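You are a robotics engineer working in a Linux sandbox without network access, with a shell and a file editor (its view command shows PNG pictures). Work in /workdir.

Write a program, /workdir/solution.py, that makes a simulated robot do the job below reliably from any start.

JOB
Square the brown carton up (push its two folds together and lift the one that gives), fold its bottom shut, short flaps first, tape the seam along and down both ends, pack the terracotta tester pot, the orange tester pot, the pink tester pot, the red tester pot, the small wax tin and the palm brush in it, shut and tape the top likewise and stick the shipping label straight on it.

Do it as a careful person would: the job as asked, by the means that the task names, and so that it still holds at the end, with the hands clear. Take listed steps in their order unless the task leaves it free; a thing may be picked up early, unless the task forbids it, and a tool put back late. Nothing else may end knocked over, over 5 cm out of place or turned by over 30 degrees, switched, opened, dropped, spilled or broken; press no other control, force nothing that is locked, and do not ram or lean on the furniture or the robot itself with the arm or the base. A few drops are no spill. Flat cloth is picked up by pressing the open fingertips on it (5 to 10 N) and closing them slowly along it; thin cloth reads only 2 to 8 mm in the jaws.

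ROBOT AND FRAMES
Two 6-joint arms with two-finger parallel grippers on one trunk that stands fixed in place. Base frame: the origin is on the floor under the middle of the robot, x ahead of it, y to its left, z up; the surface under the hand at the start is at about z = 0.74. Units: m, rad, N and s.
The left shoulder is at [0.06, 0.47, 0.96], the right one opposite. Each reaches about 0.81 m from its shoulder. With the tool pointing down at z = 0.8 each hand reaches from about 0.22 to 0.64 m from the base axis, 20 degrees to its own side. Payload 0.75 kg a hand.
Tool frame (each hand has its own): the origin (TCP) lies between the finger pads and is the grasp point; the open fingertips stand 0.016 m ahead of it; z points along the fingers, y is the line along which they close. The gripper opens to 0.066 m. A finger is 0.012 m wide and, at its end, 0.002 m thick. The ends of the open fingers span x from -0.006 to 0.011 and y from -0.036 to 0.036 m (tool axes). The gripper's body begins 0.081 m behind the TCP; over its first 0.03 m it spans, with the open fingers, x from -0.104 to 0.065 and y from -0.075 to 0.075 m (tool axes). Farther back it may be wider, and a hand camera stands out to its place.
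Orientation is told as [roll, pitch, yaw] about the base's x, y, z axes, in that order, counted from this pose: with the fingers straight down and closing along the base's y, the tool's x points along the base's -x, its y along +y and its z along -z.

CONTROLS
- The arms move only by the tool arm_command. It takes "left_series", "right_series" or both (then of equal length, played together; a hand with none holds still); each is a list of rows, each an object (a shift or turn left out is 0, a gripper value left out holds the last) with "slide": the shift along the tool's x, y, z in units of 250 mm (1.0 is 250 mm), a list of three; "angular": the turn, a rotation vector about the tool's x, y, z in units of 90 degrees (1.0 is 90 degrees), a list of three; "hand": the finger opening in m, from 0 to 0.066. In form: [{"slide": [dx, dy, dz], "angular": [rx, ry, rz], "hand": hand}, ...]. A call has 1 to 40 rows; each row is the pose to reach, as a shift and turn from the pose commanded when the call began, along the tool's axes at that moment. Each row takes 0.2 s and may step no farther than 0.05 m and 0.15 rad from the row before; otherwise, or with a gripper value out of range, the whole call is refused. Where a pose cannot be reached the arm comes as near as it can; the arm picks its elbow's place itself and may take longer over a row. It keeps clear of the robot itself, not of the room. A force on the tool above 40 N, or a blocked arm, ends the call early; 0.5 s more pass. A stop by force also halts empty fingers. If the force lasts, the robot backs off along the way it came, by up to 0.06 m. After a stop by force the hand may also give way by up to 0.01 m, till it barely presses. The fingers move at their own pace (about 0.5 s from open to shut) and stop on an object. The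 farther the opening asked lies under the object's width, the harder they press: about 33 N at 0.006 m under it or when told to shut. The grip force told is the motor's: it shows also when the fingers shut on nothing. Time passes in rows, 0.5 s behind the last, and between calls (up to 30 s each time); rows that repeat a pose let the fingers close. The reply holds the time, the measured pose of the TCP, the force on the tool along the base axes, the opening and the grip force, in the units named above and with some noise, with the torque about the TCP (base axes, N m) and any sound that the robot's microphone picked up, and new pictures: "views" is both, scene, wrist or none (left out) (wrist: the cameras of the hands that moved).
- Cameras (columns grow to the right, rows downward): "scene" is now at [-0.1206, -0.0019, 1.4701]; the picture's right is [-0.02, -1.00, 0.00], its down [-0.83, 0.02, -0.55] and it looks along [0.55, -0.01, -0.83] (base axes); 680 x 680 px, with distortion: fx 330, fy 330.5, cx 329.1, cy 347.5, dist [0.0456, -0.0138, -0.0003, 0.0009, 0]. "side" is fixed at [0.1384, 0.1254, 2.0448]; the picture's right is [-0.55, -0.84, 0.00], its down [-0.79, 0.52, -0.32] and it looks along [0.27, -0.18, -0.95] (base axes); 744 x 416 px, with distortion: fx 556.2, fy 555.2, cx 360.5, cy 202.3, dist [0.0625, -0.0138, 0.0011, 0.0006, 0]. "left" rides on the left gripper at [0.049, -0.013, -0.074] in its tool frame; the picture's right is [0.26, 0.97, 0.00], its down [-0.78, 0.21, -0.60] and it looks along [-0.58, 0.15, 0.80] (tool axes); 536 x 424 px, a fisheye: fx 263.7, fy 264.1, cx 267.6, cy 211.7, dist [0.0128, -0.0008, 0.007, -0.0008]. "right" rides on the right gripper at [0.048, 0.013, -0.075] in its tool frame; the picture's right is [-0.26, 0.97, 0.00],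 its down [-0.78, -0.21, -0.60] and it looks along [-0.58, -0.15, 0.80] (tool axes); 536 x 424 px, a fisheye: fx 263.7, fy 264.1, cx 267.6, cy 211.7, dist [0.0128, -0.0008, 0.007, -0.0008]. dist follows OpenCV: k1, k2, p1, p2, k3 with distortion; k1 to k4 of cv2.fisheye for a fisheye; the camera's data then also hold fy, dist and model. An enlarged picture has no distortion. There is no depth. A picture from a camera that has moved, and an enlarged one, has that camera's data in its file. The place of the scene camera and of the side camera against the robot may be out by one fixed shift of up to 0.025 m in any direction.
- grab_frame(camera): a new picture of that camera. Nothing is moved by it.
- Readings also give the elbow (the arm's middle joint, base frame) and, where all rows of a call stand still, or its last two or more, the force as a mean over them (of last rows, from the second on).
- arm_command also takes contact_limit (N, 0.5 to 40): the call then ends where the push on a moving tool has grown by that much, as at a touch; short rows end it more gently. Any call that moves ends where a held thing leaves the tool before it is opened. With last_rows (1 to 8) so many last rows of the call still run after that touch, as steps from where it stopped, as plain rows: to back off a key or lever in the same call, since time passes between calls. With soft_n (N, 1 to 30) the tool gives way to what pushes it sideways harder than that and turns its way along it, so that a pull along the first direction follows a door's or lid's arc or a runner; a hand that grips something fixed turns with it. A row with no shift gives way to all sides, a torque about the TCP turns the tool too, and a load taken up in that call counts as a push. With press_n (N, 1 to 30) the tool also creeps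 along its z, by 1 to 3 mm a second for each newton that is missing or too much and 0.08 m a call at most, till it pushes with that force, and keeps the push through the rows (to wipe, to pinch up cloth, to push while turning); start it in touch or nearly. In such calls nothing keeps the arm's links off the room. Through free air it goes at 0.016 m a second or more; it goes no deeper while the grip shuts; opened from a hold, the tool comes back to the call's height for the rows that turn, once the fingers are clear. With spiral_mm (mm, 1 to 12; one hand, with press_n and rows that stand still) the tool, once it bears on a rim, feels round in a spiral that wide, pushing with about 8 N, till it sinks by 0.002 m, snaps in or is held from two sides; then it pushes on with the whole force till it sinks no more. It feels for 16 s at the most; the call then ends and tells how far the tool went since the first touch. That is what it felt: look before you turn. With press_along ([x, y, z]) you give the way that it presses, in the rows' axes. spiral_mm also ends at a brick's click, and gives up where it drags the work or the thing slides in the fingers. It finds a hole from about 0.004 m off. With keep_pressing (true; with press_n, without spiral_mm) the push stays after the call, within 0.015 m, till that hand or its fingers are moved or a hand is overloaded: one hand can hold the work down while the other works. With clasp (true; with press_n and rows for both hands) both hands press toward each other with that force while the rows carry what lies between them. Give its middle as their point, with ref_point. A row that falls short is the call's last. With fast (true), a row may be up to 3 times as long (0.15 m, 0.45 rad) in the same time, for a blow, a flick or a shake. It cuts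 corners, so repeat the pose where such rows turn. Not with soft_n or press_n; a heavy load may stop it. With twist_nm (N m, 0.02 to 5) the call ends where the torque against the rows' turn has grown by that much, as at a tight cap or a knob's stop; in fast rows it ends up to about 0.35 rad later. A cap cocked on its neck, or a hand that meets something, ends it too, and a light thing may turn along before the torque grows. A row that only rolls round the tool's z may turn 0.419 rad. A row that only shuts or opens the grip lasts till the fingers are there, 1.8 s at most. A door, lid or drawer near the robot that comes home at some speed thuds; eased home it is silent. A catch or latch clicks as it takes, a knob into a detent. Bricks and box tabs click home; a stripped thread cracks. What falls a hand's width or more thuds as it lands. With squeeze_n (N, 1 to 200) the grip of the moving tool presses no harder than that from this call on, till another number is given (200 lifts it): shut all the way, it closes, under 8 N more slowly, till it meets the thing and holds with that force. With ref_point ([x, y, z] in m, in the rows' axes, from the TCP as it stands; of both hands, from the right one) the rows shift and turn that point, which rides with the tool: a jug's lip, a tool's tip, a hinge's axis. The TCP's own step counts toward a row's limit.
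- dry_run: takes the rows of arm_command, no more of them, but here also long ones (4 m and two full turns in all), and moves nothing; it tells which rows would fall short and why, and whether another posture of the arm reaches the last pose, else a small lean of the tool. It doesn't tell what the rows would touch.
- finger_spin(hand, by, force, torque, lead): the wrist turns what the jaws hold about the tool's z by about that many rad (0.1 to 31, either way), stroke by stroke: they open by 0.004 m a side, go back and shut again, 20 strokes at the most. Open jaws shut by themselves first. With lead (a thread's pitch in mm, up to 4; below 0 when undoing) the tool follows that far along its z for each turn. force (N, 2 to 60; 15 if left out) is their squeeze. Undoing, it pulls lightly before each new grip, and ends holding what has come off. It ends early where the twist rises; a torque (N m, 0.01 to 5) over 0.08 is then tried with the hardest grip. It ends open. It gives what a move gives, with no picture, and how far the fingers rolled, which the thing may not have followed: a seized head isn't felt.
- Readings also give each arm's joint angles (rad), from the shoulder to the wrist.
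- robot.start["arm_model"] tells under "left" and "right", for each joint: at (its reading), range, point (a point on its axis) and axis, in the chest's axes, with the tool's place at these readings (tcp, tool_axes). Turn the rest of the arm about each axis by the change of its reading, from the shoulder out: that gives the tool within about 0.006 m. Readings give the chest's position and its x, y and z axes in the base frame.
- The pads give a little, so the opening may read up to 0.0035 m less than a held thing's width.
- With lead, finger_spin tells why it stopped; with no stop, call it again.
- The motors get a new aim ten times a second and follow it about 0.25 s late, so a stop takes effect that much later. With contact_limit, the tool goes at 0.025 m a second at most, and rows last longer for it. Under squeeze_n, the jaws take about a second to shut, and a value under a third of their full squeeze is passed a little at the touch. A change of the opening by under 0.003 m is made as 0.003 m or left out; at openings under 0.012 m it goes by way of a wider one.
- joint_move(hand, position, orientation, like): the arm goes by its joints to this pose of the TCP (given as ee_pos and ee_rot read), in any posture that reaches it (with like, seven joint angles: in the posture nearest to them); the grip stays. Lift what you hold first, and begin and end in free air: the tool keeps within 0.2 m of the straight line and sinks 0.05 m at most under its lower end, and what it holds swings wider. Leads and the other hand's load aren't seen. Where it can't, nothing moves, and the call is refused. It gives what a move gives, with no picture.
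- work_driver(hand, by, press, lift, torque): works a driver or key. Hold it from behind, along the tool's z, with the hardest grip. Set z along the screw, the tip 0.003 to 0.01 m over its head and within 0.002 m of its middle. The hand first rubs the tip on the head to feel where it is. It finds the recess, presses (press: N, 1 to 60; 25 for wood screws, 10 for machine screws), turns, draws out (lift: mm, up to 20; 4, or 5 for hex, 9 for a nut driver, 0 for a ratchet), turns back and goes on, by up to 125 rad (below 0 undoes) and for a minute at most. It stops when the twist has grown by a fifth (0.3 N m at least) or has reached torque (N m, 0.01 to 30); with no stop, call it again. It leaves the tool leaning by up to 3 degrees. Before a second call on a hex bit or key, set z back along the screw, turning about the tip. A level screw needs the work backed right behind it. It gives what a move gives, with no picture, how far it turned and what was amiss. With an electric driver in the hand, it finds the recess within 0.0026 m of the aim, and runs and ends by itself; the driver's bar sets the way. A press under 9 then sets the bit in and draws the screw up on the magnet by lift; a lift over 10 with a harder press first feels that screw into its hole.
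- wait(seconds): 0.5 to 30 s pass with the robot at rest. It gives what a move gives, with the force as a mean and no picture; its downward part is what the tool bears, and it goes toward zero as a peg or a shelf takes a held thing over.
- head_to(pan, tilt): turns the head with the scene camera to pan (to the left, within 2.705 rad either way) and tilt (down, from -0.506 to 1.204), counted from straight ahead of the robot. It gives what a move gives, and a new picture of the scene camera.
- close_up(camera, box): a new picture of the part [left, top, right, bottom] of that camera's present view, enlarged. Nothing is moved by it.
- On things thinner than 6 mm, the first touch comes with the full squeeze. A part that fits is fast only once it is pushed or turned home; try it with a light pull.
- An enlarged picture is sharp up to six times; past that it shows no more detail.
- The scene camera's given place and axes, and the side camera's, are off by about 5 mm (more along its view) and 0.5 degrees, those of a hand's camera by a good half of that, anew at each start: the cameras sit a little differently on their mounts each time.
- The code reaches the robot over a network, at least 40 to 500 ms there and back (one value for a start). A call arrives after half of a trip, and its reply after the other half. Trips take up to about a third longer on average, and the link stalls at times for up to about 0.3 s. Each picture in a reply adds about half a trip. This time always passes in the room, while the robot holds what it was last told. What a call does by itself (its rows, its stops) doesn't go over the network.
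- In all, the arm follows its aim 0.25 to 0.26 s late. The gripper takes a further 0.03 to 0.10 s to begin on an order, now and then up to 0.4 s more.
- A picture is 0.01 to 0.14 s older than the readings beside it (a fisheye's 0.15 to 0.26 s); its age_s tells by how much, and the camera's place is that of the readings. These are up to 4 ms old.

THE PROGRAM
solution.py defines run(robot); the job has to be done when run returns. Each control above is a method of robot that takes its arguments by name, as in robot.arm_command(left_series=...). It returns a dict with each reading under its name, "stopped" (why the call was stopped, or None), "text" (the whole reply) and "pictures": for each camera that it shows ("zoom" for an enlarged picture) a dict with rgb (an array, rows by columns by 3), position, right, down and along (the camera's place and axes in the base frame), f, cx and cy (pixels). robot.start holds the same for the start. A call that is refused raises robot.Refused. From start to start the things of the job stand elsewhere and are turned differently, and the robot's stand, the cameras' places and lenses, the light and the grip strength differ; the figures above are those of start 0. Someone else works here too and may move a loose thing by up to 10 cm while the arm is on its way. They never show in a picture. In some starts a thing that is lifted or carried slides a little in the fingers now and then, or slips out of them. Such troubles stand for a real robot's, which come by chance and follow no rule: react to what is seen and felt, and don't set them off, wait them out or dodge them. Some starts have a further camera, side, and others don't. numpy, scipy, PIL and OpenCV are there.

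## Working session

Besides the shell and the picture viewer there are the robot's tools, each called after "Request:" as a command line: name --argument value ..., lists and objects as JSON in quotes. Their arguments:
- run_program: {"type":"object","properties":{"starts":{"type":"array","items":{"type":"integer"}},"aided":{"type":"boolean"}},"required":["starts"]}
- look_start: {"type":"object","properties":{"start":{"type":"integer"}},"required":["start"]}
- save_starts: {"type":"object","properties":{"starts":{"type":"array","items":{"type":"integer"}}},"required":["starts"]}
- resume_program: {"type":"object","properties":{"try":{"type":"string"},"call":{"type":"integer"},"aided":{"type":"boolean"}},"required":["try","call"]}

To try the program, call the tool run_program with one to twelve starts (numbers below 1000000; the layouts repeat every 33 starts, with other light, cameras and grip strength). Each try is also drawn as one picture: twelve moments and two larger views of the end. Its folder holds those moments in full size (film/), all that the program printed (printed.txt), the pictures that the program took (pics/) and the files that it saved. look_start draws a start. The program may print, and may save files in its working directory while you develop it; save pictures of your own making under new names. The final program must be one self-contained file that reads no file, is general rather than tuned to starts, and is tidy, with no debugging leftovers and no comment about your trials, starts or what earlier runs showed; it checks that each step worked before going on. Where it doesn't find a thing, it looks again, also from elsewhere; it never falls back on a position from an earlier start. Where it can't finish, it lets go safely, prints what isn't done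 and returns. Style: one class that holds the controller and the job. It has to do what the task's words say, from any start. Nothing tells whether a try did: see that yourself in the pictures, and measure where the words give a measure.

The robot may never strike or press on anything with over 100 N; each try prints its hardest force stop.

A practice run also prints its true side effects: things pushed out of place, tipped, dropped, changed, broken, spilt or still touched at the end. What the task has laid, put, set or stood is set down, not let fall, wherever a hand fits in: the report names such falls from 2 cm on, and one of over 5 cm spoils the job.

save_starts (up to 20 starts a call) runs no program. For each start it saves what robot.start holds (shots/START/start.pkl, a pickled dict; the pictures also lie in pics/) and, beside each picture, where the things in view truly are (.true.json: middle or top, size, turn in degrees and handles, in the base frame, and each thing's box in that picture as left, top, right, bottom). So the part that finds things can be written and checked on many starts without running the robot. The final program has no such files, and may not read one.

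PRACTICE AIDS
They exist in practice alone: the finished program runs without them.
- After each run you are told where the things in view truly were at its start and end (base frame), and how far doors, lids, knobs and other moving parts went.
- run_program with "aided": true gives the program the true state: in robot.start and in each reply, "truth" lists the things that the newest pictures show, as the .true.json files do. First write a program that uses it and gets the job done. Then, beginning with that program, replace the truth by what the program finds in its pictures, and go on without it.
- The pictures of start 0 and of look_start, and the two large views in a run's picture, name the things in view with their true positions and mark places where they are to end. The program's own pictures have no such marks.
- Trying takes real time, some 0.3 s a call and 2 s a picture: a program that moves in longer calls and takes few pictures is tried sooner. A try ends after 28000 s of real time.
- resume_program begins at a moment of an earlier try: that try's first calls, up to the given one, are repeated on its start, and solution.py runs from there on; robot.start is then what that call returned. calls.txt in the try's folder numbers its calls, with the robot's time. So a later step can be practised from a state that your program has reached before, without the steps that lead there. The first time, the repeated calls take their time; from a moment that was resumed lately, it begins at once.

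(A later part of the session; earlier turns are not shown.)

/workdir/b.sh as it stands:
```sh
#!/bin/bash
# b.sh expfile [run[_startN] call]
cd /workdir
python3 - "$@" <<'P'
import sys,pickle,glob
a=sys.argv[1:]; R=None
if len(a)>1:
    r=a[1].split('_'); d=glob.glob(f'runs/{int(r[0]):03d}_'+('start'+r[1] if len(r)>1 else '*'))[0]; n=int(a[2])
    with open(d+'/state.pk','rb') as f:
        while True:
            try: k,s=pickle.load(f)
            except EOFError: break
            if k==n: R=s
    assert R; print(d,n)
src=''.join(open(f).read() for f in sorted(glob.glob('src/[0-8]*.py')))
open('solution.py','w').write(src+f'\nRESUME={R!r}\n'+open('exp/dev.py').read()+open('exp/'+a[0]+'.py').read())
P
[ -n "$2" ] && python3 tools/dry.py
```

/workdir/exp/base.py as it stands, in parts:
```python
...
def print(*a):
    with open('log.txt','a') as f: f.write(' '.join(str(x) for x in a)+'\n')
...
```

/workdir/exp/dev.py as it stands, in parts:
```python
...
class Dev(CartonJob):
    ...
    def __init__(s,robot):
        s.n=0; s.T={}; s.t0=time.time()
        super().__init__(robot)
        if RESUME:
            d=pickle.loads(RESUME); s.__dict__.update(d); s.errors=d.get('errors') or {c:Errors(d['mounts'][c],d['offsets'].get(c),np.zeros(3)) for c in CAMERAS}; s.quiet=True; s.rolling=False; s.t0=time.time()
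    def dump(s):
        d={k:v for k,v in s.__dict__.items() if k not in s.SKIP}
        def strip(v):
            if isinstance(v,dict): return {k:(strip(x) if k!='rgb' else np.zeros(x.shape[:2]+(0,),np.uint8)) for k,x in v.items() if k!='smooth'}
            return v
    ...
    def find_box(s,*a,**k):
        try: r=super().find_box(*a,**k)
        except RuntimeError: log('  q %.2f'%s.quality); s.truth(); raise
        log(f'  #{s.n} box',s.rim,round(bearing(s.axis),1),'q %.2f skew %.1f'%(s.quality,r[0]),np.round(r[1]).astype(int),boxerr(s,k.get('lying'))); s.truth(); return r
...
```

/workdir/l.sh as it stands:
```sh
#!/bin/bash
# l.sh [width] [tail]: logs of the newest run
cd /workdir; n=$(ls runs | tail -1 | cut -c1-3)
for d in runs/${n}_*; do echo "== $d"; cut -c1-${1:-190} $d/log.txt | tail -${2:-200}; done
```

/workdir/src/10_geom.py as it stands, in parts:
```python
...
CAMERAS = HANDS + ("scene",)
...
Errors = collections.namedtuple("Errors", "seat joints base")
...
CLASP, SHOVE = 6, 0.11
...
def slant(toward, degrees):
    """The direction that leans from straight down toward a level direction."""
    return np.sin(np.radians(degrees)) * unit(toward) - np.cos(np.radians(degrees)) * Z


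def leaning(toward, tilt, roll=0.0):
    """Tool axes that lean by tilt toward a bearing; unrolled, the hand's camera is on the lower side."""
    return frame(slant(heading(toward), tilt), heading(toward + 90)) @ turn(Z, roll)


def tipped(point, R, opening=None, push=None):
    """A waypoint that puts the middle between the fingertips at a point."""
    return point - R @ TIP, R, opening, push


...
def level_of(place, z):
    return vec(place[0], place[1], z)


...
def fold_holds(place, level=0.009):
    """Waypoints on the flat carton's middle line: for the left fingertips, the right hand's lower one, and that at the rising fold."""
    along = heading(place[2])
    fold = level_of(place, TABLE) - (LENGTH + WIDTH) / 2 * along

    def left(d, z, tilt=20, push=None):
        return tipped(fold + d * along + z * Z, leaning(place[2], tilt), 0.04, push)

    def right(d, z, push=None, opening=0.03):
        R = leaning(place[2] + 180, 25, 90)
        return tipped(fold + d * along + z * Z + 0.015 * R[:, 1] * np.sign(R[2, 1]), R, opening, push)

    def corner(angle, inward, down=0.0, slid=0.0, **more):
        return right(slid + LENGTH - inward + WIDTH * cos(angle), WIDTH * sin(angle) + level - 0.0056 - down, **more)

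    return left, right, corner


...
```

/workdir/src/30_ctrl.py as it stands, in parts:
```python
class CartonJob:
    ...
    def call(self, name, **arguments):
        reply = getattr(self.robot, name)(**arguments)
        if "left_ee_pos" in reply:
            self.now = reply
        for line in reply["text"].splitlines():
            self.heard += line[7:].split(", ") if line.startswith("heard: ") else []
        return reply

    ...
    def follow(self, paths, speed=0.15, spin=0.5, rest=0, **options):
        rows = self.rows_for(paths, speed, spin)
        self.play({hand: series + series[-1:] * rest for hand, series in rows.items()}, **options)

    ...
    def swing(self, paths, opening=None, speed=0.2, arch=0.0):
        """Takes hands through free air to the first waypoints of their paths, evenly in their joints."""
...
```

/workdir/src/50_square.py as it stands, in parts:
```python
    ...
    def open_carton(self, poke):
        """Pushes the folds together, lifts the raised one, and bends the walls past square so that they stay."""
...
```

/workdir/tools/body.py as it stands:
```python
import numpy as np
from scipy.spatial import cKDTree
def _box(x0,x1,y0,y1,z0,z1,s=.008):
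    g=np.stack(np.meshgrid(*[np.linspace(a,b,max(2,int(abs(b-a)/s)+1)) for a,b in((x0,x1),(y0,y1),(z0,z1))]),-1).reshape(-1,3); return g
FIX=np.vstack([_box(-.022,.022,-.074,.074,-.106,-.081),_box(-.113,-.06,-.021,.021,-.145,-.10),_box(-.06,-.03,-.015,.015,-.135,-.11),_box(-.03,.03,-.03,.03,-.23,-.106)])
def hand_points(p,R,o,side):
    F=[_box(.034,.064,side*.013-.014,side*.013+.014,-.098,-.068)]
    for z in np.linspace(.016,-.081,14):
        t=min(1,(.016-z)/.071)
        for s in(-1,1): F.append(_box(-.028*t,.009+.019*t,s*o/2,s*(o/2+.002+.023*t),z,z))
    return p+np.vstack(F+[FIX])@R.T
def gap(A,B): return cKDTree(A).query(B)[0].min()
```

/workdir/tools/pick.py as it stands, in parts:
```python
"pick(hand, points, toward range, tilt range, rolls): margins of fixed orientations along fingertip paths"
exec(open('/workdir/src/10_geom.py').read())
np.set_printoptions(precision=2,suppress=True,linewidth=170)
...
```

```bash
cd /workdir; cat src/50_square.py src/55_flaps.py src/60_tape.py src/65_pack.py
```

```text
    # ------------------------------------------------------------------ squaring the carton up

    def tip_of(self, hand):
        p, R = self.pose(hand)
        return p + R @ TIP

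    def flat_way(self, place):
        """The ground that the flat carton sweeps on its way to a place, with that where the box is worked on, as blocks."""
        way = [self.flat + t * vec(*(place - self.flat)[:2], wrap(place[2] - self.flat[2])) for t in np.linspace(0.15, 1, 7)]
        return [block(at, 1.0, 0, ((LENGTH + WIDTH) / 2, HEIGHT / 2 + FLAP), heading(at[2])) for at in way]

    def rate_place(self, place):
        """What speaks against squaring the carton at a place, and the things that are in the way of it."""
        left, right, corner = fold_holds(place)
        paths = {"left": [left(-0.012, 0.1), left(-0.012, 0), left(SHOVE, 0.01, 50)],
                 "right": [right(0.392, 0.1), right(0.39, 0), corner(55, 0), corner(95, 0, slid=SHOVE), corner(133, 0, slid=SHOVE)]}
        reach = min(max([-1] + [path_margin(hand, q, path) for q in postures(hand, *path[0][:2])]) for hand, path in paths.items())
        if reach < 0.05:
            return np.inf, []
        hands = np.concatenate([hand_points(*path[1][:2], 0.04) for path in paths.values()])
        way = self.flat_way(place)
        outlines = np.concatenate([outline(ground) for ground in way])
        room = min(clearance(np.r_[hands, outlines], self.fixtures()), max(outline(way[0])[:, 0].max(), 0.6) + 0.01 - outlines[:, 0].max())
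        names = [name for name, foot in self.things.items() if clearance(hands, [self.standing(name)]) < 0.008
                 or clearance(foot[None], way + WORK_GROUND) < THINGS[name].width / 2 + 0.025]
        return len(names) + abs(place[2] + 72) / 15 + 5 * max(0.2 - reach, 0) + 400 * max(0.01 - room, 0) + 20 * max(0.35 - left(0, 0)[0][0], 0), names

    def make_room(self):
        """Chooses where to square the carton, takes the things out of the way and drags it there."""
        self.find_flat()
        self.find_things()
        places = [vec(*(vec(x, y, 0) + (LENGTH + WIDTH) / 2 * heading(yaw))[:2], yaw)
                  for x in np.arange(0.32, 0.41, 0.02) for y in np.arange(-0.1, 0.07, 0.015) for yaw in (-64, -72, -80)]
        place = min(places, key=lambda place: self.rate_place(place)[0] + np.linalg.norm((place - self.flat)[:2]))
        zones = [(*ground[:3], 0.055, 1.0) for ground in self.flat_way(place) + WORK_GROUND]
        zones += [block(place - 0.22 * heading(place[2]), 1.0, 0.08), block(place + 0.22 * heading(place[2]), 1.0, 0.11),
                  block(self.gun - 0.04 * heading(self.gun[2]), 1.0, 0.11)]
        for name in sorted(self.rate_place(place)[1], key=lambda name: self.things[name][1]):
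            spots = self.free_spots(name, zones)
            self.shift_thing(name, sorted(spots, key=lambda spot: np.linalg.norm(spot - self.things[name])))
        for _ in range(5):
            self.find_flat()
            if np.linalg.norm((place - self.flat)[:2]) < 0.01 and abs(wrap(place[2] - self.flat[2])) < 3.5:
                return
            self.drag_flat(place)
        raise RuntimeError("the flat carton didn't follow the hand")

    def drag_flat(self, place):
        """The right fingertips press on the flat carton's middle and slide it, while the left ones turn it by its low end."""
        change = vec(*(place - self.flat)[:2], wrap(place[2] - self.flat[2]))

        def on_flat(t, along, across, up):
            at = self.flat + t * change
            return level_of(at, TABLE + up) + turn(Z, at[2]) @ vec(along, across, 0)

        def right(t, up=0.0, push=None):
            return tipped(on_flat(t, 0.015, 0, FLAT_TOP + up), TOOL_DOWN, 0.02, push)

        def left(t, up, back=0.0, push=None):
            point = on_flat(t, -0.189 - back, -0.11 * np.sign(change[2]), up)
            spare = SHOULDER["left"] - point
            return reaching("left", point, np.interp(np.hypot(*spare[:2]), (0.58, 0.72), (15, 48)), 0.0, push, -90)

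        steps = np.linspace(0, 1, 7)
        paths = {"right": [right(0, 0.1), right(0, 0.012), right(0, 0, -6 * Z), *map(right, steps), right(1), right(1, 0.01, 0), right(1, 0.1)]}
        if abs(change[2]) > 2:
            self.approach({"left": [left(0, up, 0.012) for up in (0.1, 0.015)]}, 0.0)
            self.follow({"left": [left(0, 0.001, 0.012, -3 * Z)]}, speed=0.03)
            level = self.tip_of("left")[2] - TABLE + 0.0015
            self.follow({"left": [left(0, level, 0.012, 0)]})
        self.approach({"right": paths["right"][:2]}, 0.02)
        if abs(change[2]) > 2:
            paths["left"] = [left(0, level, 0.012)] * 3 + [left(t, level) for t in steps] + [left(1, up, 0.012) for up in (level, 0.015, 0.1)]
        self.follow({hand: path[2:-1] for hand, path in paths.items()}, speed=0.05)
        self.follow({hand: path[-1:] for hand, path in paths.items()})
        self.park(*paths)

    def open_carton(self, poke):
        """Pushes the folds together, lifts the raised one, and bends the walls past square so that they stay."""
        left, right, corner = fold_holds(self.flat)
        self.swing({"left": [left(-0.012, 0.1), left(-0.01, 0), left(SHOVE, 0, 50)],
                    "right": [right(0.392, 0.1), right(0.38, 0), right(0.33, 0.16), right(0.22, 0.12)]}, 0.03)
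        self.follow({"left": [left(-0.012, 0.02), left(-0.01, 0.003)], "right": [right(0.39, 0.02), right(0.388, 0.004)]}, speed=0.08)
        self.follow({"left": [left(-0.01, 0.001, push=-3 * Z)], "right": [right(0.388, 0.001, push=-3 * Z)]}, speed=0.03)
        floor = self.tip_of("left")[2] - TABLE
        level = self.tip_of("right")[2] - TABLE - abs(self.pose("right")[1][2, 1]) * 0.015 + poke
        corner = fold_holds(self.flat, level)[2]
        self.follow({"left": [left(-0.01, floor, push=0), left(-0.004, floor)],
                     "right": [right(0.388, level, push=0), right(0.381, level)]}, speed=0.03)
        self.follow({"left": [left(0.004, floor)], "right": [corner(2, 0.042)]}, speed=0.04)
        self.follow({"right": [corner(9, 0.042), corner(16, 0.03), corner(24, 0.018), corner(35, 0.008), corner(45, 0.006)]}, speed=0.04)
        if (self.tip_of("right") - self.tip_of("left")) @ heading(self.flat[2]) > 0.353:
            self.follow({"right": [corner(angle, -0.004) for angle in (35, 20, 2)] + [right(0.395, level), right(0.395, 0.1)]}, speed=0.04)
            raise RuntimeError("the folds didn't give")
        self.follow({"left": [left(slid - 0.002, floor + rise, tilt) for slid, rise, tilt in
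                              ((0.004, 0, 20), (0, 0.009, 22), (0.03, 0.009, 30), (0.06, 0.009, 38), (0.09, 0.009, 46), (SHOVE, 0.009, 50))],
                     "right": [corner(angle, 0.004, down, slid) for angle, down, slid in
                               ((55, 0.002, 0), (56, 0.002, 0), (66, 0.004, 0.03), (76, 0.006, 0.06), (86, 0.006, 0.09), (95, 0.006, SHOVE))]},
                    speed=0.05)
        self.follow({"right": [corner(100, 0.004, 0.006, SHOVE, push=-6 * Z)]})
        self.follow({"left": [left(SHOVE - 0.04, 0.02, 50), left(SHOVE - 0.06, 0.08, 45), left(SHOVE - 0.16, 0.2, 20)]})
        self.follow({"right": [corner(angle, -0.003, 0.006, SHOVE, push=-push * Z)
                               for angle, push in ((110, 5), (120, 3), (127, 2), (133, 2))]}, speed=0.05)
        self.call("wait", seconds=30)
        self.follow({"right": [corner(angle, -0.003, 0.002, SHOVE, push=0) for angle in (125, 115, 105)]
                     + [corner(98, -0.008, -0.01, SHOVE, opening=0.05), corner(92, -0.02, -0.06, SHOVE, opening=0.05)]}, speed=0.05)
        self.rim, self.axis = level_of(self.flat + 0.03 * heading(self.flat[2]), TABLE), heading(self.flat[2])
        self.park()

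    # ------------------------------------------------------------------ turning the carton

    def lay_down(self, to_centre, to_axis):
        """Clasps the box between level fingertips, off its middle so that its weight helps, and lays it on its far side."""
        def clasp(side, at, axis, angle, gap=0.0, push=CLASP, tilt=88):
            R = turn(axis, angle) @ leaning(bearing(-side * axis), tilt)
            spot = at + turn(axis, angle) @ (0.008 * Z - 0.057 * np.cross(Z, axis))
            return tipped(spot + side * axis * (LENGTH / 2 + CARD + gap), R, 0.024, -side * axis * push)

        def midway(t):
            at = centre + t * (to_centre - centre)
            return vec(at[0], at[1], TABLE + 0.18), unit(self.axis + t * (to_axis - self.axis)), -75 * t

        centre = self.on_box(0, 0, -HEIGHT / 2)
        stages = [(0.15, [(centre + 0.1 * Z, self.axis, 0, 0.04, 0, 70), (centre, self.axis, 0, 0.02, 0)]),
                  (0.04, [(centre, self.axis, 0, 0, 0), (centre, self.axis, 0)]),
                  (0.08, [*(midway(t) for t in np.linspace(0, 1, 7)), (to_centre + 0.03 * Z, to_axis, -75)]),
                  (0.04, [(to_centre, to_axis, -85)]),
                  (0.04, [(to_centre, to_axis, -90, 0, 0), (to_centre, to_axis, -90, 0.025, 0)]),
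                  (0.15, [(to_centre + 0.1 * Z, to_axis, -90, 0.04, 0)])]
        paths = {hand: [clasp(side, *step) for _, stage in stages for step in stage] for hand, side in zip(HANDS, (-1, 1))}
        self.swing(paths, 0.024)
        for speed, stage in stages:
            self.follow({hand: [path.pop(0) for _ in stage] for hand, path in paths.items()}, speed=speed, spin=0.4)

    def stand_up(self, centre, along, to_centre, to_along):
        """Pinches the upper wall of the lying carton from its near end and stands it with that end up."""
        def hold(roll, at, axis, angle, out=0.0, opening=None, lean=0.0):
            R = turn(axis, angle)
            inward, top = R @ np.cross(Z, axis), R @ Z
            spot = at + top * (WIDTH + CARD) / 2 - inward * (HEIGHT / 2 - 0.01 + out) + axis * out * np.tan(np.radians(lean))
            return tipped(spot, frame(inward * cos(lean) - axis * sin(lean), roll * top), opening)

        def midway(t):
            at = centre + t * (to_centre - centre)
            return vec(at[0], at[1], TABLE + 0.17), unit(along + t * (to_along - along)), -90 * t

        stages = [(0.15, [(centre + 0.1 * Z, along, 0, 0.115), (centre, along, 0, 0.105, 0.04)]),
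                  (0.08, [(centre, along, 0)]),
                  (0.1, [*(midway(t) for t in np.linspace(0, 1, 7)), (to_centre + 0.015 * Z, to_along, -90)]),
                  (0.03, [(to_centre, to_along, -90)]),
                  (0.1, [(to_centre, to_along, -90, 0.05, 0.03, 15), (to_centre, to_along, -90, 0.11, 0.03, 28)])]
        path = self.best_of("right", [[hold(roll, *step) for _, stage in stages for step in stage] for roll in (1, -1)])
        self.swing({"right": path}, 0.04)
        for number, (speed, stage) in enumerate(stages):
            self.follow({"right": [path.pop(0) for _ in stage]}, speed=speed)
            if number in (1, 3):
                self.grip("right", 0.0 if number == 1 else 0.03)

    # ------------------------------------------------------------------ folding the flaps

    def on_box(self, along, across, up):
        """A point from the middle of the box's rim: toward its right end, toward its far side and upward."""
        return self.rim + along * self.axis + across * np.cross(Z, self.axis) + up * Z

    def on_flap(self, outward, angle, radius, aside=0.0):
        """A point on the outer face of the flap that is hinged toward outward, and the push that folds it."""
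        long = abs(outward @ self.axis) < 0.5
        hinge = self.rim + (LONG_HINGE * outward if long else SHORT_HINGE * outward - 0.004 * Z)
        inward = slant(-outward, 90 - angle)
        moment = (1.4 if long else 1.0) * np.interp(angle, (0, 15, 90), (0, 0.17, 0.23))
        return hinge + radius * slant(-outward, 180 - angle) - CARD / 2 * inward + aside, moment / radius * inward

    def fold_short_flaps(self):
        """Both hands fold a flap each; the right hand's open fingers end holding both down."""
        aside = 0.02 * np.cross(Z, self.axis)

        def left(angle, up=0.0):
            point, push = self.on_flap(-self.axis, angle, 0.068 - max(angle, 0) / 6000, aside)
            return reaching("left", point + (up + 0.003 * sin(angle)) * Z, 72 - max(angle, 0) * 0.09, 0.04, push)

        def right(angle, up=0.0):
            point, push = self.on_flap(self.axis, angle, 0.075, aside)
            R = turn(self.axis, -max(angle, 0) / 14) @ frame(slant(self.axis, max(angle, 0) / 16), -self.axis)
            return tipped(point + OPEN / 2 * R[:, 1] + up * Z, R, OPEN, push)

        self.approach({"left": [left(-20, 0.05), left(-8)], "right": [right(-8, 0.04), right(-8)]})
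        self.follow({"left": [left(angle) for angle in (0, 15, 30, 45, 60, 75, 90, 96, 96)],
                     "right": [right(angle) for angle in (0, 15, 30, 45, 58, 68, 76, 85, 96)]}, speed=0.05)
        self.follow({"left": [reaching("left", self.on_box(-0.11, 0.01, 0.025), 63, push=0),
                              reaching("left", self.on_box(-0.17, -0.02, 0.06), 80, 0.03)],
                     "right": [(None, None, None, -5.5 * Z)] * 2})

    def fold_long_flaps(self):
        """The left hand turns the near flap by its corner, the right hand pushes the far one and then both shut."""
        across, upright = np.cross(Z, self.axis), leaning(bearing(self.axis), 0)

        def left(angle, back=0.0, opening=None, push=None):
            R = turn(self.axis, -angle) @ leaning(bearing(self.axis), 80)
            point = self.on_flap(-across, angle, 0.064, -0.086 * self.axis)[0] + CARD / 2 * R[:, 1]
            return tipped(point - back * R[:, 2], R, opening, push)

        def right(angle, up=0.0):
            point, push = self.on_flap(across, angle, np.interp(angle, (0, 60, 90), (0.073, 0.066, 0.05)), -0.01 * self.axis)
            return tipped(point - OPEN / 2 * across + up * Z, upright, OPEN, push)

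        self.follow({"left": [left(0, 0.05, 0.03), left(0)]}, speed=0.1)
        self.grip("left", 0.0)
        self.follow({"left": [left(angle, push=-3 * Z) for angle in (15, 30)]}, speed=0.05)
        self.follow({"left": [left(angle, push=-3 * Z) for angle in (45, 55)]}, speed=0.05)
        self.follow({"right": [(self.aim["right"][0] + 0.02 * Z + 0.008 * across, None, 0.05, 0),
                               tipped(self.on_box(0.02, 0.04, 0.1), leaning(bearing(self.axis) + 90, 0))],
                     "left": [left(60), left(65)]})
        self.follow({"right": [right(-8, 0.03), right(-8)]})
        for angles in ((0, 15, 30), (45, 60, 68)):
            steps = [right(angle) for angle in angles]
            self.follow({"right": steps, "left": [left(65, push=-3 * Z - step[3] * [1, 1, 0] * 0.7) for step in steps]}, speed=0.05)
        self.follow({"left": [left(65, 0, 0.012, 0), left(65, 0.004), left(65, 0.06)]}, speed=0.08)
        self.follow({"right": [tipped(self.on_box(-0.01, 0, 0.002), upright, OPEN, -12 * Z)]}, speed=0.04)

    # ------------------------------------------------------------------ taping

    def hold_seam(self):
        """The left hand takes the shut flaps over from the right one, and they walk along till it is near the middle."""
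        def left(along, up, push=None, tilt=52):
            return reaching("left", self.on_box(along, 0, up), tilt, 0.05, push)

        def right(along, up, push=None):
            return tipped(self.on_box(along, 0, up), leaning(bearing(self.axis), 0), OPEN, push)

        self.follow({"left": [left(-0.15, 0.04, tilt=80), left(-0.13, 0.04, tilt=58), left(-0.085, 0.012)]}, speed=0.08)
        self.follow({"left": [left(-0.085, 0.003, -8 * Z)]}, speed=0.03)
        self.follow({"right": [right(-0.01, 0.015, 0), right(0.06, 0.015), right(0.06, 0.003, -8 * Z)]}, speed=0.08)
        self.follow({"left": [left(-0.085, 0.015, 0), left(-0.03, 0.015), left(-0.03, 0.003, -12 * Z)]}, speed=0.08)
        self.follow({"right": [right(0.06, 0.02, 0), right(0.16, 0.1)]})

    def take_gun(self):
        roller, G = gun_pose(self.gun)
        R = G @ leaning(0, 30)
        tips = roller + G @ GUN_GRIP
        self.approach({"right": [tipped(tips + 0.14 * Z, R), tipped(tips + 0.02 * Z - 0.03 * R[:, 2], R, 0.05)]}, 0.05)
        self.make_up("right")
        self.follow({"right": [tipped(tips, R)]}, speed=0.06)
        self.make_up("right")
        self.grip("right", 0.0)
        self.hold_gun(GUN_GRIP + vec(0.003, -0.0035, -0.004), leaning(0, 37.5))
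        self.ease("right")
        self.shift("right", 0.16 * Z, speed=0.08)

    def hold_gun(self, tips, R):
        """Notes where the fingertips are and how the hand is turned, in the gun's axes."""
        self.in_hand = (tips - R @ TIP, R)
        self.contact["right"] = -R.T @ self.in_hand[0]

    def gun_at(self, along, up, lean, push=None, across=0.0):
        """A waypoint that has the roller on the seam's line and the handle leaning toward the box's right end."""
        nose = slant(-self.axis, lean)
        G = np.stack([nose, np.cross(np.cross(self.axis, Z), nose), np.cross(self.axis, Z)], axis=1)
        return self.on_box(along, across, up) + G @ self.in_hand[0], G @ self.in_hand[1], None, push

    def flip_wrist(self, to):
        """Takes the right wrist through its straight posture to a waypoint while the roller stays in its place."""
        start, roller = self.q["right"], self.contact["right"]
        end = next(q for q in self.postures("right", *to[:2]) if q[4] * start[4] < 0)
        places = [p + R @ roller for p, R in (self.aim["right"], to[:2])]
        steps, q = [], start
        for t in np.linspace(0, 1, 25)[1:]:
            wrist = (start + t * (end - start))[3:]

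            def miss(arm):
                p, R = self.pose_at("right", np.r_[arm, wrist])
                return p + R @ roller - places[0] - t * (places[1] - places[0])

            q = np.r_[least_squares(miss, q[:3]).x, wrist]
            steps.append(q)
        self.lead_joints("right", steps, spin=0.3)

    def roll(self, *path, speed=0.04):
        """Leads the roller through places (along, up) with a lean and a push (toward the left end, downward)."""
        return self.follow({"right": [self.gun_at(along, up, lean, -leftward * self.axis - down * Z)
                                      for along, up, lean, leftward, down in path]}, speed=speed)

    def start_strip(self):
        """Sticks the tape on the right end, and rolls it up and over the edge till it holds the flaps."""
        self.swing({"right": [self.gun_at(0.2, 0.03, 50), self.gun_at(0.13, -TAPE_DOWN, 50), self.gun_at(0.04, 0.02, 20)]})
        self.roll((ON_END + 0.015, 0.01 - TAPE_DOWN, 50, 0, 0), speed=0.1)
        self.make_up("right")
        self.roll((ON_END, 0.01 - TAPE_DOWN, 50, 2.5, 0))
        self.roll((ON_END, -0.005, 45, 2.5, 0), (ON_END - 0.008, ON_TOP, 38, 2, 0))
        self.roll((0.1, ON_TOP, 28, 1.5, 2))
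        self.roll((0.08, ON_TOP, 22, 1, 4), (0.03, ON_TOP, 20, 0.5, 4))

    def finish_strip(self):
        """Rolls the tape on along the seam and down the left end, where the gun's blade cuts it."""
        def holding(up, push=None):
            return tipped(self.on_box(-0.06, 0.058, up), leaning(bearing(self.axis) - 41, 60), 0.01, push)

        self.follow({"left": [reaching("left", self.on_box(-0.035, 0, 0.02), 52, push=0),
                              reaching("left", self.on_box(-0.12, 0.04, 0.06), 45)]})
        self.approach({"left": [holding(0.03), holding(0.003, -10 * Z)]}, speed=0.05)
        self.roll((0.03, ON_TOP + 0.02, 20, 0, 0))
        self.flip_wrist(self.gun_at(0.03, ON_TOP + 0.02, -20))
        self.roll((0.04, ON_TOP + 0.01, -20, 0, 0))
        self.make_up("right")
        self.roll((0.04, ON_TOP, -20, 0, 4), (-0.04, ON_TOP, -30, 0.5, 4))
        self.roll((-0.1, ON_TOP, -48, 0.5, 3))
        self.roll((0.005 - ON_END, ON_TOP - 0.002, -55, 0, 1.5), (-ON_END, -0.002, -60, -2, 1), (-ON_END, -0.01, -62, -5, 1))
        self.roll((-ON_END, -TAPE_DOWN, -62, -5, 1))
        self.roll((-ON_END, -TAPE_DOWN, -36, -3, 0))
        self.roll((-ON_END - 0.03, 0.01 - TAPE_DOWN, -36, 0, 0), (-ON_END - 0.03, 0.06, -30, 0, 0), (0.03, 0.08, -20, 0, 0), speed=0.1)
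        self.follow({"left": [holding(0.03, 0)]})
        self.swing({"left": [PARKED["left"]]})
        self.flip_wrist(self.gun_at(0.04, 0.08, 20))

    def put_gun_back(self):
        roller, G = gun_pose(self.gun)
        p, R = roller + G @ self.in_hand[0], G @ self.in_hand[1]
        self.roll((0.2, 0.06, 40, 0, 0), speed=0.15)
        self.swing({"right": [(p + 0.16 * Z, R)]})
        self.swing({"right": [(p + 0.03 * Z, R), (p, R)]}, speed=0.1)
        self.contact["right"] = TIP
        self.make_up("right")
        self.move("right", p - 0.002 * Z, speed=0.03)
        self.grip("right", 0.05)
        self.ease("right")
        self.move("right", p + 0.015 * Z - 0.03 * R[:, 2])
        self.swing({"right": [(p + 0.16 * Z, R)]})

    # ------------------------------------------------------------------ packing

    def pack(self):
        pass
```

```bash
cd /workdir; python3 - <<'P'
s=open('exp/dev.py').read()
s=s.replace("s.errors=d.get('errors') or {c:Errors(d['mounts'][c],d['offsets'].get(c),np.zeros(3)) for c in CAMERAS};","s.errors={c:Errors(*t) for c,t in d['errors'].items()} if 'errors' in d else {c:Errors(d['mounts'][c],d['offsets'].get(c),np.zeros(3)) for c in CAMERAS};")
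s=s.replace("        def strip(v):\n","        d['errors']={c:tuple(e) for c,e in s.errors.items()}\n        def strip(v):\n")
open('exp/dev.py','w').write(s)
P
cat tools/lib.py tools/dry.py; cat runs/079_start8/log.txt | cut -c1-200 | tail -22
```

```text
import glob,json,pickle,sys,os,time
for f in sorted(glob.glob('/workdir/src/[0-8]*.py')): pass
exec(''.join(open(f).read() for f in sorted(glob.glob('/workdir/src/[0-8]*.py'))))
np.set_printoptions(precision=3,suppress=True,linewidth=170)
def plain(pic):
    v=dict(pic); v['p']=np.array(pic['position'],float); u,_,w=np.linalg.svd(np.array([pic['right'],pic['down'],pic['along']],float).T); v['R']=u@w; return v
def loadview(path):
    path=path.replace('.png',''); d=json.load(open(path+'.json')); d['rgb']=cv2.imread(path+'.png')[...,::-1].copy(); return plain(d)
def truth(s):
    T={}
    for f in sorted(glob.glob(f'/workdir/shots/{s}/pics/*.true.json')):
        for t in json.load(open(f))['things']: T[t['name'].replace('brown carton ','')]=t
    return T
def rundir(r):
    r=str(r).split('_'); return glob.glob(f'/workdir/runs/{int(r[0]):03d}_'+('start'+r[1] if len(r)>1 else '*'))[0]
def states(r):
    S={}
    with open(rundir(r)+'/state.pk','rb') as f:
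        while True:
            try: k,s=pickle.load(f)
            except EOFError: return S
            S[k]=s
def errs(d): return d.get('errors') or {c:Errors(d['mounts'][c],d['offsets'].get(c),np.zeros(3)) for c in CAMERAS}
def runview(r,name,st,table=None):
    v=loadview(glob.glob(rundir(r)+f'/pics/*{name}*.png')[0]); v['camera']='scene'; v['q']=None
    set_place(v,errs(st)); v['table']=table if table is not None else table_colour(v); return v
def overlay(v,parts,mid,size,px=500,hidden=()):
    top=top_view(v,mid,size,size/px,hidden); im=np.nan_to_num(sample(v['rgb'].astype(np.float32),project(v,top['grid'])))
    im=(255*(im/255)**.75*np.where(top['known'],1,.6)[...,None]).astype(np.uint8)
    for c,m in painted(top,parts).items():
        e=(m-cv2.erode(m,np.ones((3,3))))>0; im[e]=(0,255,255) if c!='any' else (0,255,0)
    return np.ascontiguousarray(im[:px,:px][::-1,::-1])
def sheet(ims,cols=3,out='/workdir/tmp/m.png'):
    ims=list(ims)
    while len(ims)%cols: ims.append(ims[0]*0)
    cv2.imwrite(out,np.vstack([np.hstack(ims[i:i+cols]) for i in range(0,len(ims),cols)])[...,::-1])
def runtruth(r):
    T={}
    with open(rundir(r)+'/truth.pk','rb') as f:
        while True:
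            try: n,t=pickle.load(f)
            except EOFError: return T
            for k,v in t.items(): T.setdefault(k,v)
def truths(r):
    T={}
    with open(rundir(r)+'/truth.pk','rb') as f:
        while True:
            try: n,t=pickle.load(f)
            except EOFError: return T
            T[n]=t
NAMES={'terracotta pot':'terracotta tester pot','orange pot':'orange tester pot','pink pot':'pink tester pot','red pot':'red tester pot','wax tin':'small wax tin','palm brush':'palm brush'}
def surveyviews(r):
    d=rundir(r); s=int(d.split('start')[1]); st=pickle.load(open(f'/workdir/shots/{s}/start.pkl','rb')); V=[]
    z=sorted(glob.glob(d+'/pics/*zoom.png')); v=loadview(z[0]); v.update(camera='scene',q=None); V.append(v)
    for h in HANDS:
        p0,R0=arm_chain(h,np.delete(st[h+'_joint angles'],2)*JOINT_SIGN[h])[:2]; c=plain(st['pictures'][h])
        p0,R0=vec(*st[h+'_ee_pos']),Rotation.from_euler('xyz',st[h+'_ee_rot']).as_matrix()@TOOL_DOWN
        mR=R0.T@c['R']; mp=R0.T@(c['p']-p0)
        for f in [f for f in sorted(glob.glob(d+f'/pics/*_{h}.png')) if z[0]<f<z[1]]:
            v=loadview(f); R=v['R']@mR.T; v.update(camera=h,q=postures(h,v['p']-R@mp,R)[0]); V.append(v)
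    return V
def trueflat(T):
    t=T['inside']; c=vec(*t['top'][:2],.74)+0.045*heading(t['yaw']+90)
    if 'brown carton' in T: c=vec(*T['brown carton']['centre'][:2],.74)
    yaw=t['yaw']; ax=[v['axis'] for k,v in T.items() if k.endswith('wall')]
    yaw=yaw+wrap(bearing(ax[0])+90-yaw,180); return vec(*(c+.08*heading(yaw))[:2],yaw)
"""kinematic dry run of solution.py (resume state inside) to catch reach errors and bugs"""
import body,os,sys,pickle,numpy as np
os.makedirs('/workdir/tmp/dry',exist_ok=True); os.chdir('/workdir/tmp/dry')
for f in os.listdir('.'): os.remove(f)
G={}; exec(compile(open('/workdir/solution.py').read(),'solution.py','exec'),G)
Rot=G['Rotation']; st=pickle.loads(G['RESUME'])
class Mock:
    class Refused(Exception): pass
    def __init__(s):
        s.P=dict(st['sent']); s.q=st.get('q') or {h:G['postures'](h,*s.P[h])[0] for h in s.P}; s.q=dict(s.q); s.o={'left':.066,'right':.066}; s.t=0; s.n=st['n']; s.start=s.reply()
    def reply(s):
        r=dict(stopped=None,text='',time_s=s.t,pictures={})
        for h,(p,R) in s.P.items():
            q=s.q[h]
            if q is None: q=np.zeros(6); print('DRY: no ik',h,p)
            q=q+G['joint_lag'](h,q,np.zeros(6),np.zeros(3),np.zeros(3)); p,R=G['arm_chain'](h,q)[:2]
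            r.update({h+'_ee_pos':list(p),h+'_ee_rot':list(Rot.from_matrix(R@G['TOOL_DOWN']).as_euler('xyz')),h+'_joint angles':list(np.insert(q*G['JOINT_SIGN'][h],2,0)),
                h+'_force':[0,0,0],h+'_moment':[0,0,0],h+'_opening':s.o[h],h+'_grasp_force':0})
        return r
    def arm_command(s,**a):
        s.n+=1; P0=dict(s.P); n=max(len(a.get(h+'_series') or []) for h in s.P); assert n<=40; worst=1; step=0
        for k in range(n):
            for h in s.P:
                rows=a.get(h+'_series')
                if not rows: continue
                r=rows[k]; p0,R0=P0[h]; last=s.P[h]
                p=p0+R0@np.array(r['slide'])*.25; R=R0@Rot.from_rotvec(np.array(r['angular'])*np.pi/2).as_matrix()
                if np.linalg.norm(p-last[0])>0.05 or np.linalg.norm(G['rotvec'](last[1].T@R))>0.15: print('DRY: step too long',h,p)
                q=G['arm_joints'](h,p,R,s.q[h])
                if q is not None: step=max(step,np.abs(q-s.q[h]).max()); s.q[h]=q
                s.P[h]=(p,R); s.o[h]=r.get('hand',s.o[h])
            if np.linalg.norm(s.P['left'][0]-s.P['right'][0])<.35: 
                A,B=[body.hand_points(*s.P[h],s.o[h],1 if h=='right' else -1) for h in s.P]; d,i=body.cKDTree(A).query(B); j=d.argmin()
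                if d[j]<worst: worst=d[j]; who=[(h,np.round((x-s.P[h][0])@s.P[h][1]*1000).astype(int).tolist()) for h,x in zip(s.P,(A[i[j]],B[j]))]
        if worst<.03: print(f'DRY #{s.n}: hands {worst*1000:.0f} mm apart',who)
        if step>.5: print(f'DRY #{s.n}: joint step {step:.2f}')
        s.t+=n*.2+.7; return s.reply()
    def joint_move(s,hand,position,orientation,like=None):
        s.n+=1; s.P[hand]=(np.array(position),Rot.from_euler('xyz',orientation).as_matrix()@G['TOOL_DOWN'])
        s.q[hand]=G['arm_joints'](hand,*s.P[hand],np.delete(like,2)*G['JOINT_SIGN'][hand] if like else s.q[hand]); return s.reply()
    def wait(s,seconds): s.n+=1; s.t+=seconds; return s.reply()
    def pic(s,name):
        s.n+=1; r=s.reply(); r['pictures']={name:dict(st['lens'],rgb=np.zeros((680,680,3),np.uint8))}; return r
    def close_up(s,**a): return s.pic('zoom')
    def grab_frame(s,camera): return s.pic(camera)
    def head_to(s,**a): return s.pic('scene')
G['DRY']=True
m=Mock(); G['run'](m)
L=open('log.txt').read() if os.path.exists('log.txt') else ''
print('DRY t=%.0f'%m.t, L[L.index('Traceback'):][-500:] if 'Traceback' in L else ('ok' if 'Error' not in L else L[-400:]))
  #58 label [ 0.654  0.105 13.189] err -8 2 0.2
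#58 t=118 real=92 > make_room
  #59 flat [  0.425  -0.254 -85.119] err -3 4 1.4
  #67 things ora[554,53]e[-5,3] pin[350,70]e[-3,2] red[437,1]e[-3,3] ter[355,-11]e[-2,3] wax[599,-38]e[-5,3] pal[390,154]e[-4,2]
#69 t=118 real=102 > pick left terracotta pot 0.09
#80 t=146 real=113 > put left terracotta pot [0.51 0.15 0.74] 0.09
#92 t=161 real=127 > pick right red pot 0.09
#103 t=178 real=138 > put right red pot [ 0.61 -0.13  0.74] 0.09
#115 t=196 real=154 > pick right pink pot 0.09
#126 t=213 real=167 > put right pink pot [ 0.51 -0.61  0.74] 0.09
  #137 flat [  0.425  -0.254 -85.156] err -3 4 1.4
#137 t=233 real=184 > drag_flat [  0.399  -0.116 -72.   ]
  #145 flat [  0.409  -0.123 -76.872] err -3 5 0.5
#145 t=256 real=203 > drag_flat [  0.399  -0.116 -72.   ]
  #153 flat [  0.403  -0.12  -74.858] err -3 4 0.7
#153 t=276 real=219 > open_carton 0.009
  #174 box [ 0.331 -0.532  0.823] -95.4 q 0.78 skew -16.5 [24  0  0 -4] err 22 21 -36 2.4 n5
  @174 brown carton [0.31, -0.545, 0.782] y-98.0 t20 | Bb=-0 Bt=0 Bw=82 Ft=1 Lb=-1 Lt=-0 Lw=98
#174 t=351 real=307 > stand_up [ 0.331 -0.532  0.823] [-0.094 -0.996  0.   ] [ 0.395 -0.19   0.871] [ 0.515 -0.857  0.   ]
#174 !! stand_up: the right hand can't reach [ 0.159 -0.52   1.005]
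line 1489, in run line 1525, in script line 1229, in stand_up line 794, in swing RuntimeError: the right hand can't reach [ 0.159 -0.52   1.005]
end #174 t=351 real=307
```

```bash
cd /workdir; sed -i "s/^def errs(d): .*/def errs(d): return {c:Errors(*t) for c,t in d['errors'].items()} if 'errors' in d else {c:Errors(d['mounts'][c],d['offsets'].get(c),np.zeros(3)) for c in CAMERAS}/" tools/lib.py; ./b.sh e57 79_8 167
```

```text
runs/079_start8 167
DRY t=6 ok
```

Request:
resume_program --try "079_start8" --call 167 --aided true

```text
start 8: the program ran to its end; ended at 343 s after 8 calls; force stops 0; side effects: kit carton right is still touched; picture: runs/082_start8/film.png
truly, at the start (base frame, m): brown carton middle [0.423, -0.178, 0.742], turned -87.0 degrees; terracotta tester pot middle [0.357, -0.014, 0.766], turned -96.0 degrees; brown carton inside top [0.379, -0.18, 0.823], turned -87.0 degrees; orange tester pot middle [0.559, 0.05, 0.766], turned -17.0 degrees; pink tester pot middle [0.353, 0.068, 0.766], turned 140.0 degrees; red tester pot middle [0.44, -0.002, 0.766], turned -51.0 degrees; small wax tin middle [0.604, -0.041, 0.754], turned 137.0 degrees; palm brush middle [0.394, 0.152, 0.771], turned -111.0 degrees; shipping label middle [0.662, 0.103, 0.815], turned -77.0 degrees; brown carton left bottom flap middle [0.334, -0.153, 0.748], turned to 0.0 degrees (shut 90.0, open 0.0); brown carton front bottom flap middle [0.332, -0.183, 0.742], turned to 0.0 degrees (shut 90.0, open 0.0); brown carton left wall middle [0.421, -0.148, 0.748], turned to 2.0 degrees (shut 90.0, open 0.0); brown carton back bottom flap middle [0.342, -0.343, 0.751], turned to 0.0 degrees (shut 90.0, open 0.0); brown carton left top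 flap middle [0.509, -0.143, 0.748], turned to 0.0 degrees (shut 90.0, open 0.0); brown carton back wall middle [0.433, -0.337, 0.751], turned to 178.0 degrees (shut 90.0, open 0.0); brown carton front top flap middle [0.514, -0.172, 0.742], turned to 0.0 degrees (shut 90.0, open 0.0)
truly, at the end (base frame, m): brown carton middle [0.44, -0.264, 0.78], turned -75.0 degrees; terracotta tester pot middle [0.516, 0.144, 0.766], turned -73.0 degrees; brown carton inside top [0.39, -0.248, 0.857], turned -75.0 degrees; orange tester pot middle [0.559, 0.05, 0.766], turned -17.0 degrees; pink tester pot middle [0.511, -0.614, 0.766], turned 61.0 degrees; red tester pot middle [0.615, -0.137, 0.766], turned -70.0 degrees; small wax tin middle [0.604, -0.041, 0.754], turned 137.0 degrees; palm brush middle [0.394, 0.152, 0.771], turned -111.0 degrees; shipping label middle [0.662, 0.103, 0.815], turned -77.0 degrees; brown carton back wall middle [0.419, -0.181, 0.92], turned to 78.8 degrees (shut 90.0, open 0.0); brown carton right wall middle [0.457, -0.324, 0.89], turned to 101.2 degrees (shut 90.0, open 0.0); brown carton right top flap middle [0.541, -0.301, 0.889], turned to 0.0 degrees (shut 90.0, open 0.0); brown carton back top flap middle [0.507, -0.158, 0.919], turned to 0.0 degrees (shut 90.0, open 0.0); brown carton right bottom flap middle [0.372, -0.346, 0.89], turned to 0.0 degrees (shut 90.0, open 0.0); brown carton back bottom flap middle [0.331, -0.205, 0.92], turned to 0.0 degrees (shut 90.0, open 0.0); brown carton front top flap middle [0.528, -0.24, 0.78], turned to 0.7 degrees (shut 90.0, open 0.0)
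truly, parts that move: brown carton left bottom flap turns from 90 (shut) to 0 (open) degrees: 0 at the start, 0 to 0 on the way, 0 at the end; brown carton front bottom flap turns from 90 (shut) to 0 (open) degrees: 0 at the start, 0 to 0 on the way, 0 at the end; brown carton left wall turns from 90 (shut) to 0 (open) degrees: 2 at the start, 2 to 2 on the way, 2 at the end; brown carton back bottom flap turns from 90 (shut) to 0 (open) degrees: 0 at the start, 0 to 0 on the way, 0 at the end; brown carton left top flap turns from 90 (shut) to 0 (open) degrees: 0 at the start, 0 to 0 on the way, 0 at the end; brown carton back wall turns from 90 (shut) to 0 (open) degrees: 178 at the start, 45 to 178 on the way, 78.8 at the end; brown carton front top flap turns from 90 (shut) to 0 (open) degrees: 0 at the start, 0 to 0.7 on the way, 0.7 at the end; brown carton right wall turns from 90 (shut) to 0 (open) degrees: 135 at the start, 101.1 to 135 on the way, 101.2 at the end
```

```bash
cd /workdir; ./l.sh 200 20; python3 tools/m.py last -k zoom -c 4 -s 380
```

```text
== runs/082_start8
  @168 brown carton [0.419, -0.162, 0.742] y-75.0 t0 | Bb=0 Bt=0 Bw=45 Ft=0 Rb=0 Rt=0 Rw=135
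#169 t=340 r tip=[ 0.426 -0.204  0.902] d=[0 2 0] dR=[0 0 0] F=[ 8  5 -1] o=29.7 g=0
  @170 brown carton [0.423, -0.19, 0.748] y-75.0 t3 | Bb=0 Bt=0 Bw=64 Ft=0 Rb=0 Rt=0 Rw=116
#171 t=341 r tip=[ 0.431 -0.228  0.916] d=[-1  1 -2] dR=[0 0 0] F=[ 0  1 -4] o=49.8 g=0
  @172 brown carton [0.429, -0.219, 0.751] y-75.0 t5 | Bb=0 Bt=0 Bw=68 Ft=1 Rb=0 Rt=0 Rw=112
#173 t=343 r tip=[ 0.438 -0.255  0.968] d=[-2  1 -2] dR=[0 0 0] F=[-1  0 -5] o=49.8 g=0
  @174 brown carton [0.44, -0.263, 0.78] y-75.0 t20 | Bb=0 Bt=0 Bw=79 Ft=1 Rb=0 Rt=0 Rw=101
end #175 t=343 real=9
runs/082_start8 4
```

View /workdir/tmp/m.png

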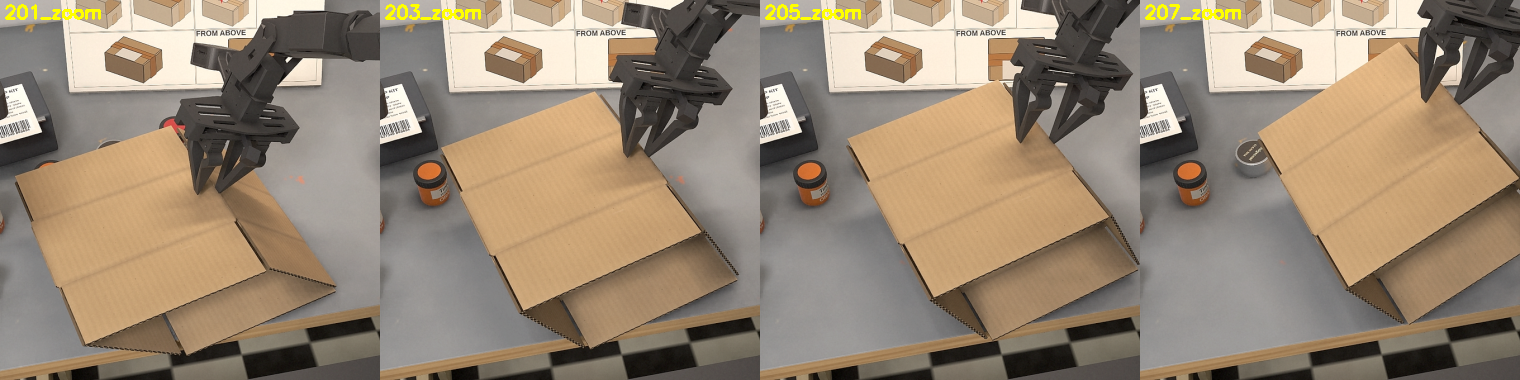

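```bash
cd /workdir; python3 - <<'P'
import cv2,numpy as np,glob
d='runs/082_start8/pics/'; print(sorted(glob.glob(d+'*.png')))
ims=[]
for n,(x,y) in (('201',(215,170)),('203',(265,135)),('207',(320,75))):
    im=cv2.imread(glob.glob(d+n+'_zoom.png')[0]); k=im.shape[0]/380; x,y=int(x*k),int(y*k); h=int(60*k)
    ims.append(cv2.resize(im[max(y-h,0):y+h,x-h:x+h],(420,420),interpolation=cv2.INTER_CUBIC))
w=cv2.imread(sorted(glob.glob(d+'*_right.png'))[-1]); ims.append(cv2.resize(w,(530,420)))
cv2.imwrite('tmp/m.png',(255*(np.hstack(ims)/255)**.7).astype(np.uint8))
P
```

```text
['runs/082_start8/pics/201_zoom.png', 'runs/082_start8/pics/203_zoom.png', 'runs/082_start8/pics/205_zoom.png', 'runs/082_start8/pics/207_zoom.png', 'runs/082_start8/pics/208_right.png']
```

View /workdir/tmp/m.png

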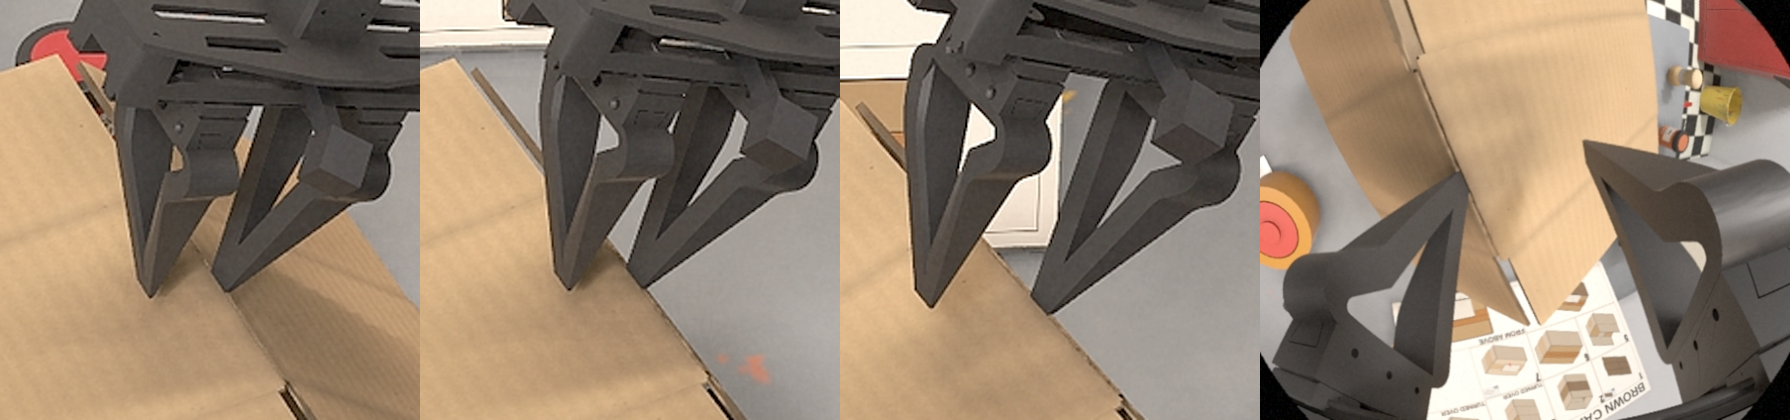

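```bash
cd /workdir; python3 - <<'P'
s=open('src/10_geom.py').read()
s=s.replace('''    def right(d, z, push=None, opening=0.03):
        R = leaning(place[2] + 180, 25, 90)
        return tipped(fold + d * along + z * Z + 0.015 * R[:, 1] * np.sign(R[2, 1]), R, opening, push)
''','''    def right(d, z, push=None, tilt=25):
        return tipped(fold + d * along + z * Z + 0.015 * slant(-along, 90 + tilt), leaning(place[2] + 180, tilt, 90), 0.03, push)
''').replace("the right hand's lower one, and that at the rising fold","the right hand's outer one, and that at the rising fold")
open('src/10_geom.py','w').write(s)
s=open('src/50_square.py').read()
a=s.index('        self.follow({"right": [corner(100, 0.004, 0.006, SHOVE, push=-6 * Z)]})'); b=s.index('        self.rim, self.axis = level_of(self.flat + 0.03')
s=s[:a]+'''        self.follow({"right": [corner(100, 0.004, 0.006, SHOVE, push=-6 * Z), on_top(100, 7)]})
        self.follow({"left": [left(SHOVE - 0.04, 0.02, 50), left(SHOVE - 0.06, 0.08, 45), left(SHOVE - 0.16, 0.2, 20)]})
        self.follow({"right": [on_top(110, 6), on_top(120, 4), on_top(127, 3), on_top(133, 2.5)]}, speed=0.05)
        self.call("wait", seconds=30)
        self.follow({"right": [on_top(125, 0), on_top(115, 0), on_top(105, 0, 0.004), on_top(100, 0, 0.06)]}, speed=0.05)
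'''+s[b:]
s=s.replace('''        left, right, corner = fold_holds(self.flat)
        self.swing({"left": [left(-0.012, 0.1)''','''        def on_top(angle, push, up=0.0):
            return corner(angle, 0, -0.003 - up, SHOVE, push=-push * Z, tilt=-3)

        left, right, corner = fold_holds(self.flat)
        self.swing({"left": [left(-0.012, 0.1)''')
s=s.replace("corner(95, 0, slid=SHOVE), corner(133, 0, slid=SHOVE)]}","corner(95, 0, slid=SHOVE), corner(133, 0, slid=SHOVE, tilt=0)]}")
open('src/50_square.py','w').write(s)
P
cat > exp/e58.py <<'P'
def script(b):
    b.quiet=False; b.watch=(level_of(b.flat,.85),.5)
    b.open_carton(0.009); b.watch=None; b.find_box([0]*4,0,lying=True)
P
./b.sh e58 79_8 153
```

```text
runs/079_start8 153
DRY t=73 =[ 2 -1  7] dR=[ 1 -1  0] F=[0 0 0] o=30.0 g=0
   #179 ['']
#179 t=69 l tip=[0.293 0.422 0.983] d=[-3  2 -1] dR=[0 0 1] F=[0 0 0] o=66.0 g=0
   #181 ['']
#181 t=73 r tip=[ 0.274 -0.52   0.983] d=[-2  0 -1] dR=[0 0 0] F=[0 0 0] o=66.0 g=0
  q 0.00
line 1508, in run line 1542, in script line 1495, in find_box line 1000, in find_box RuntimeError: the carton isn't as it should be
end #184 t=73 real=1
```

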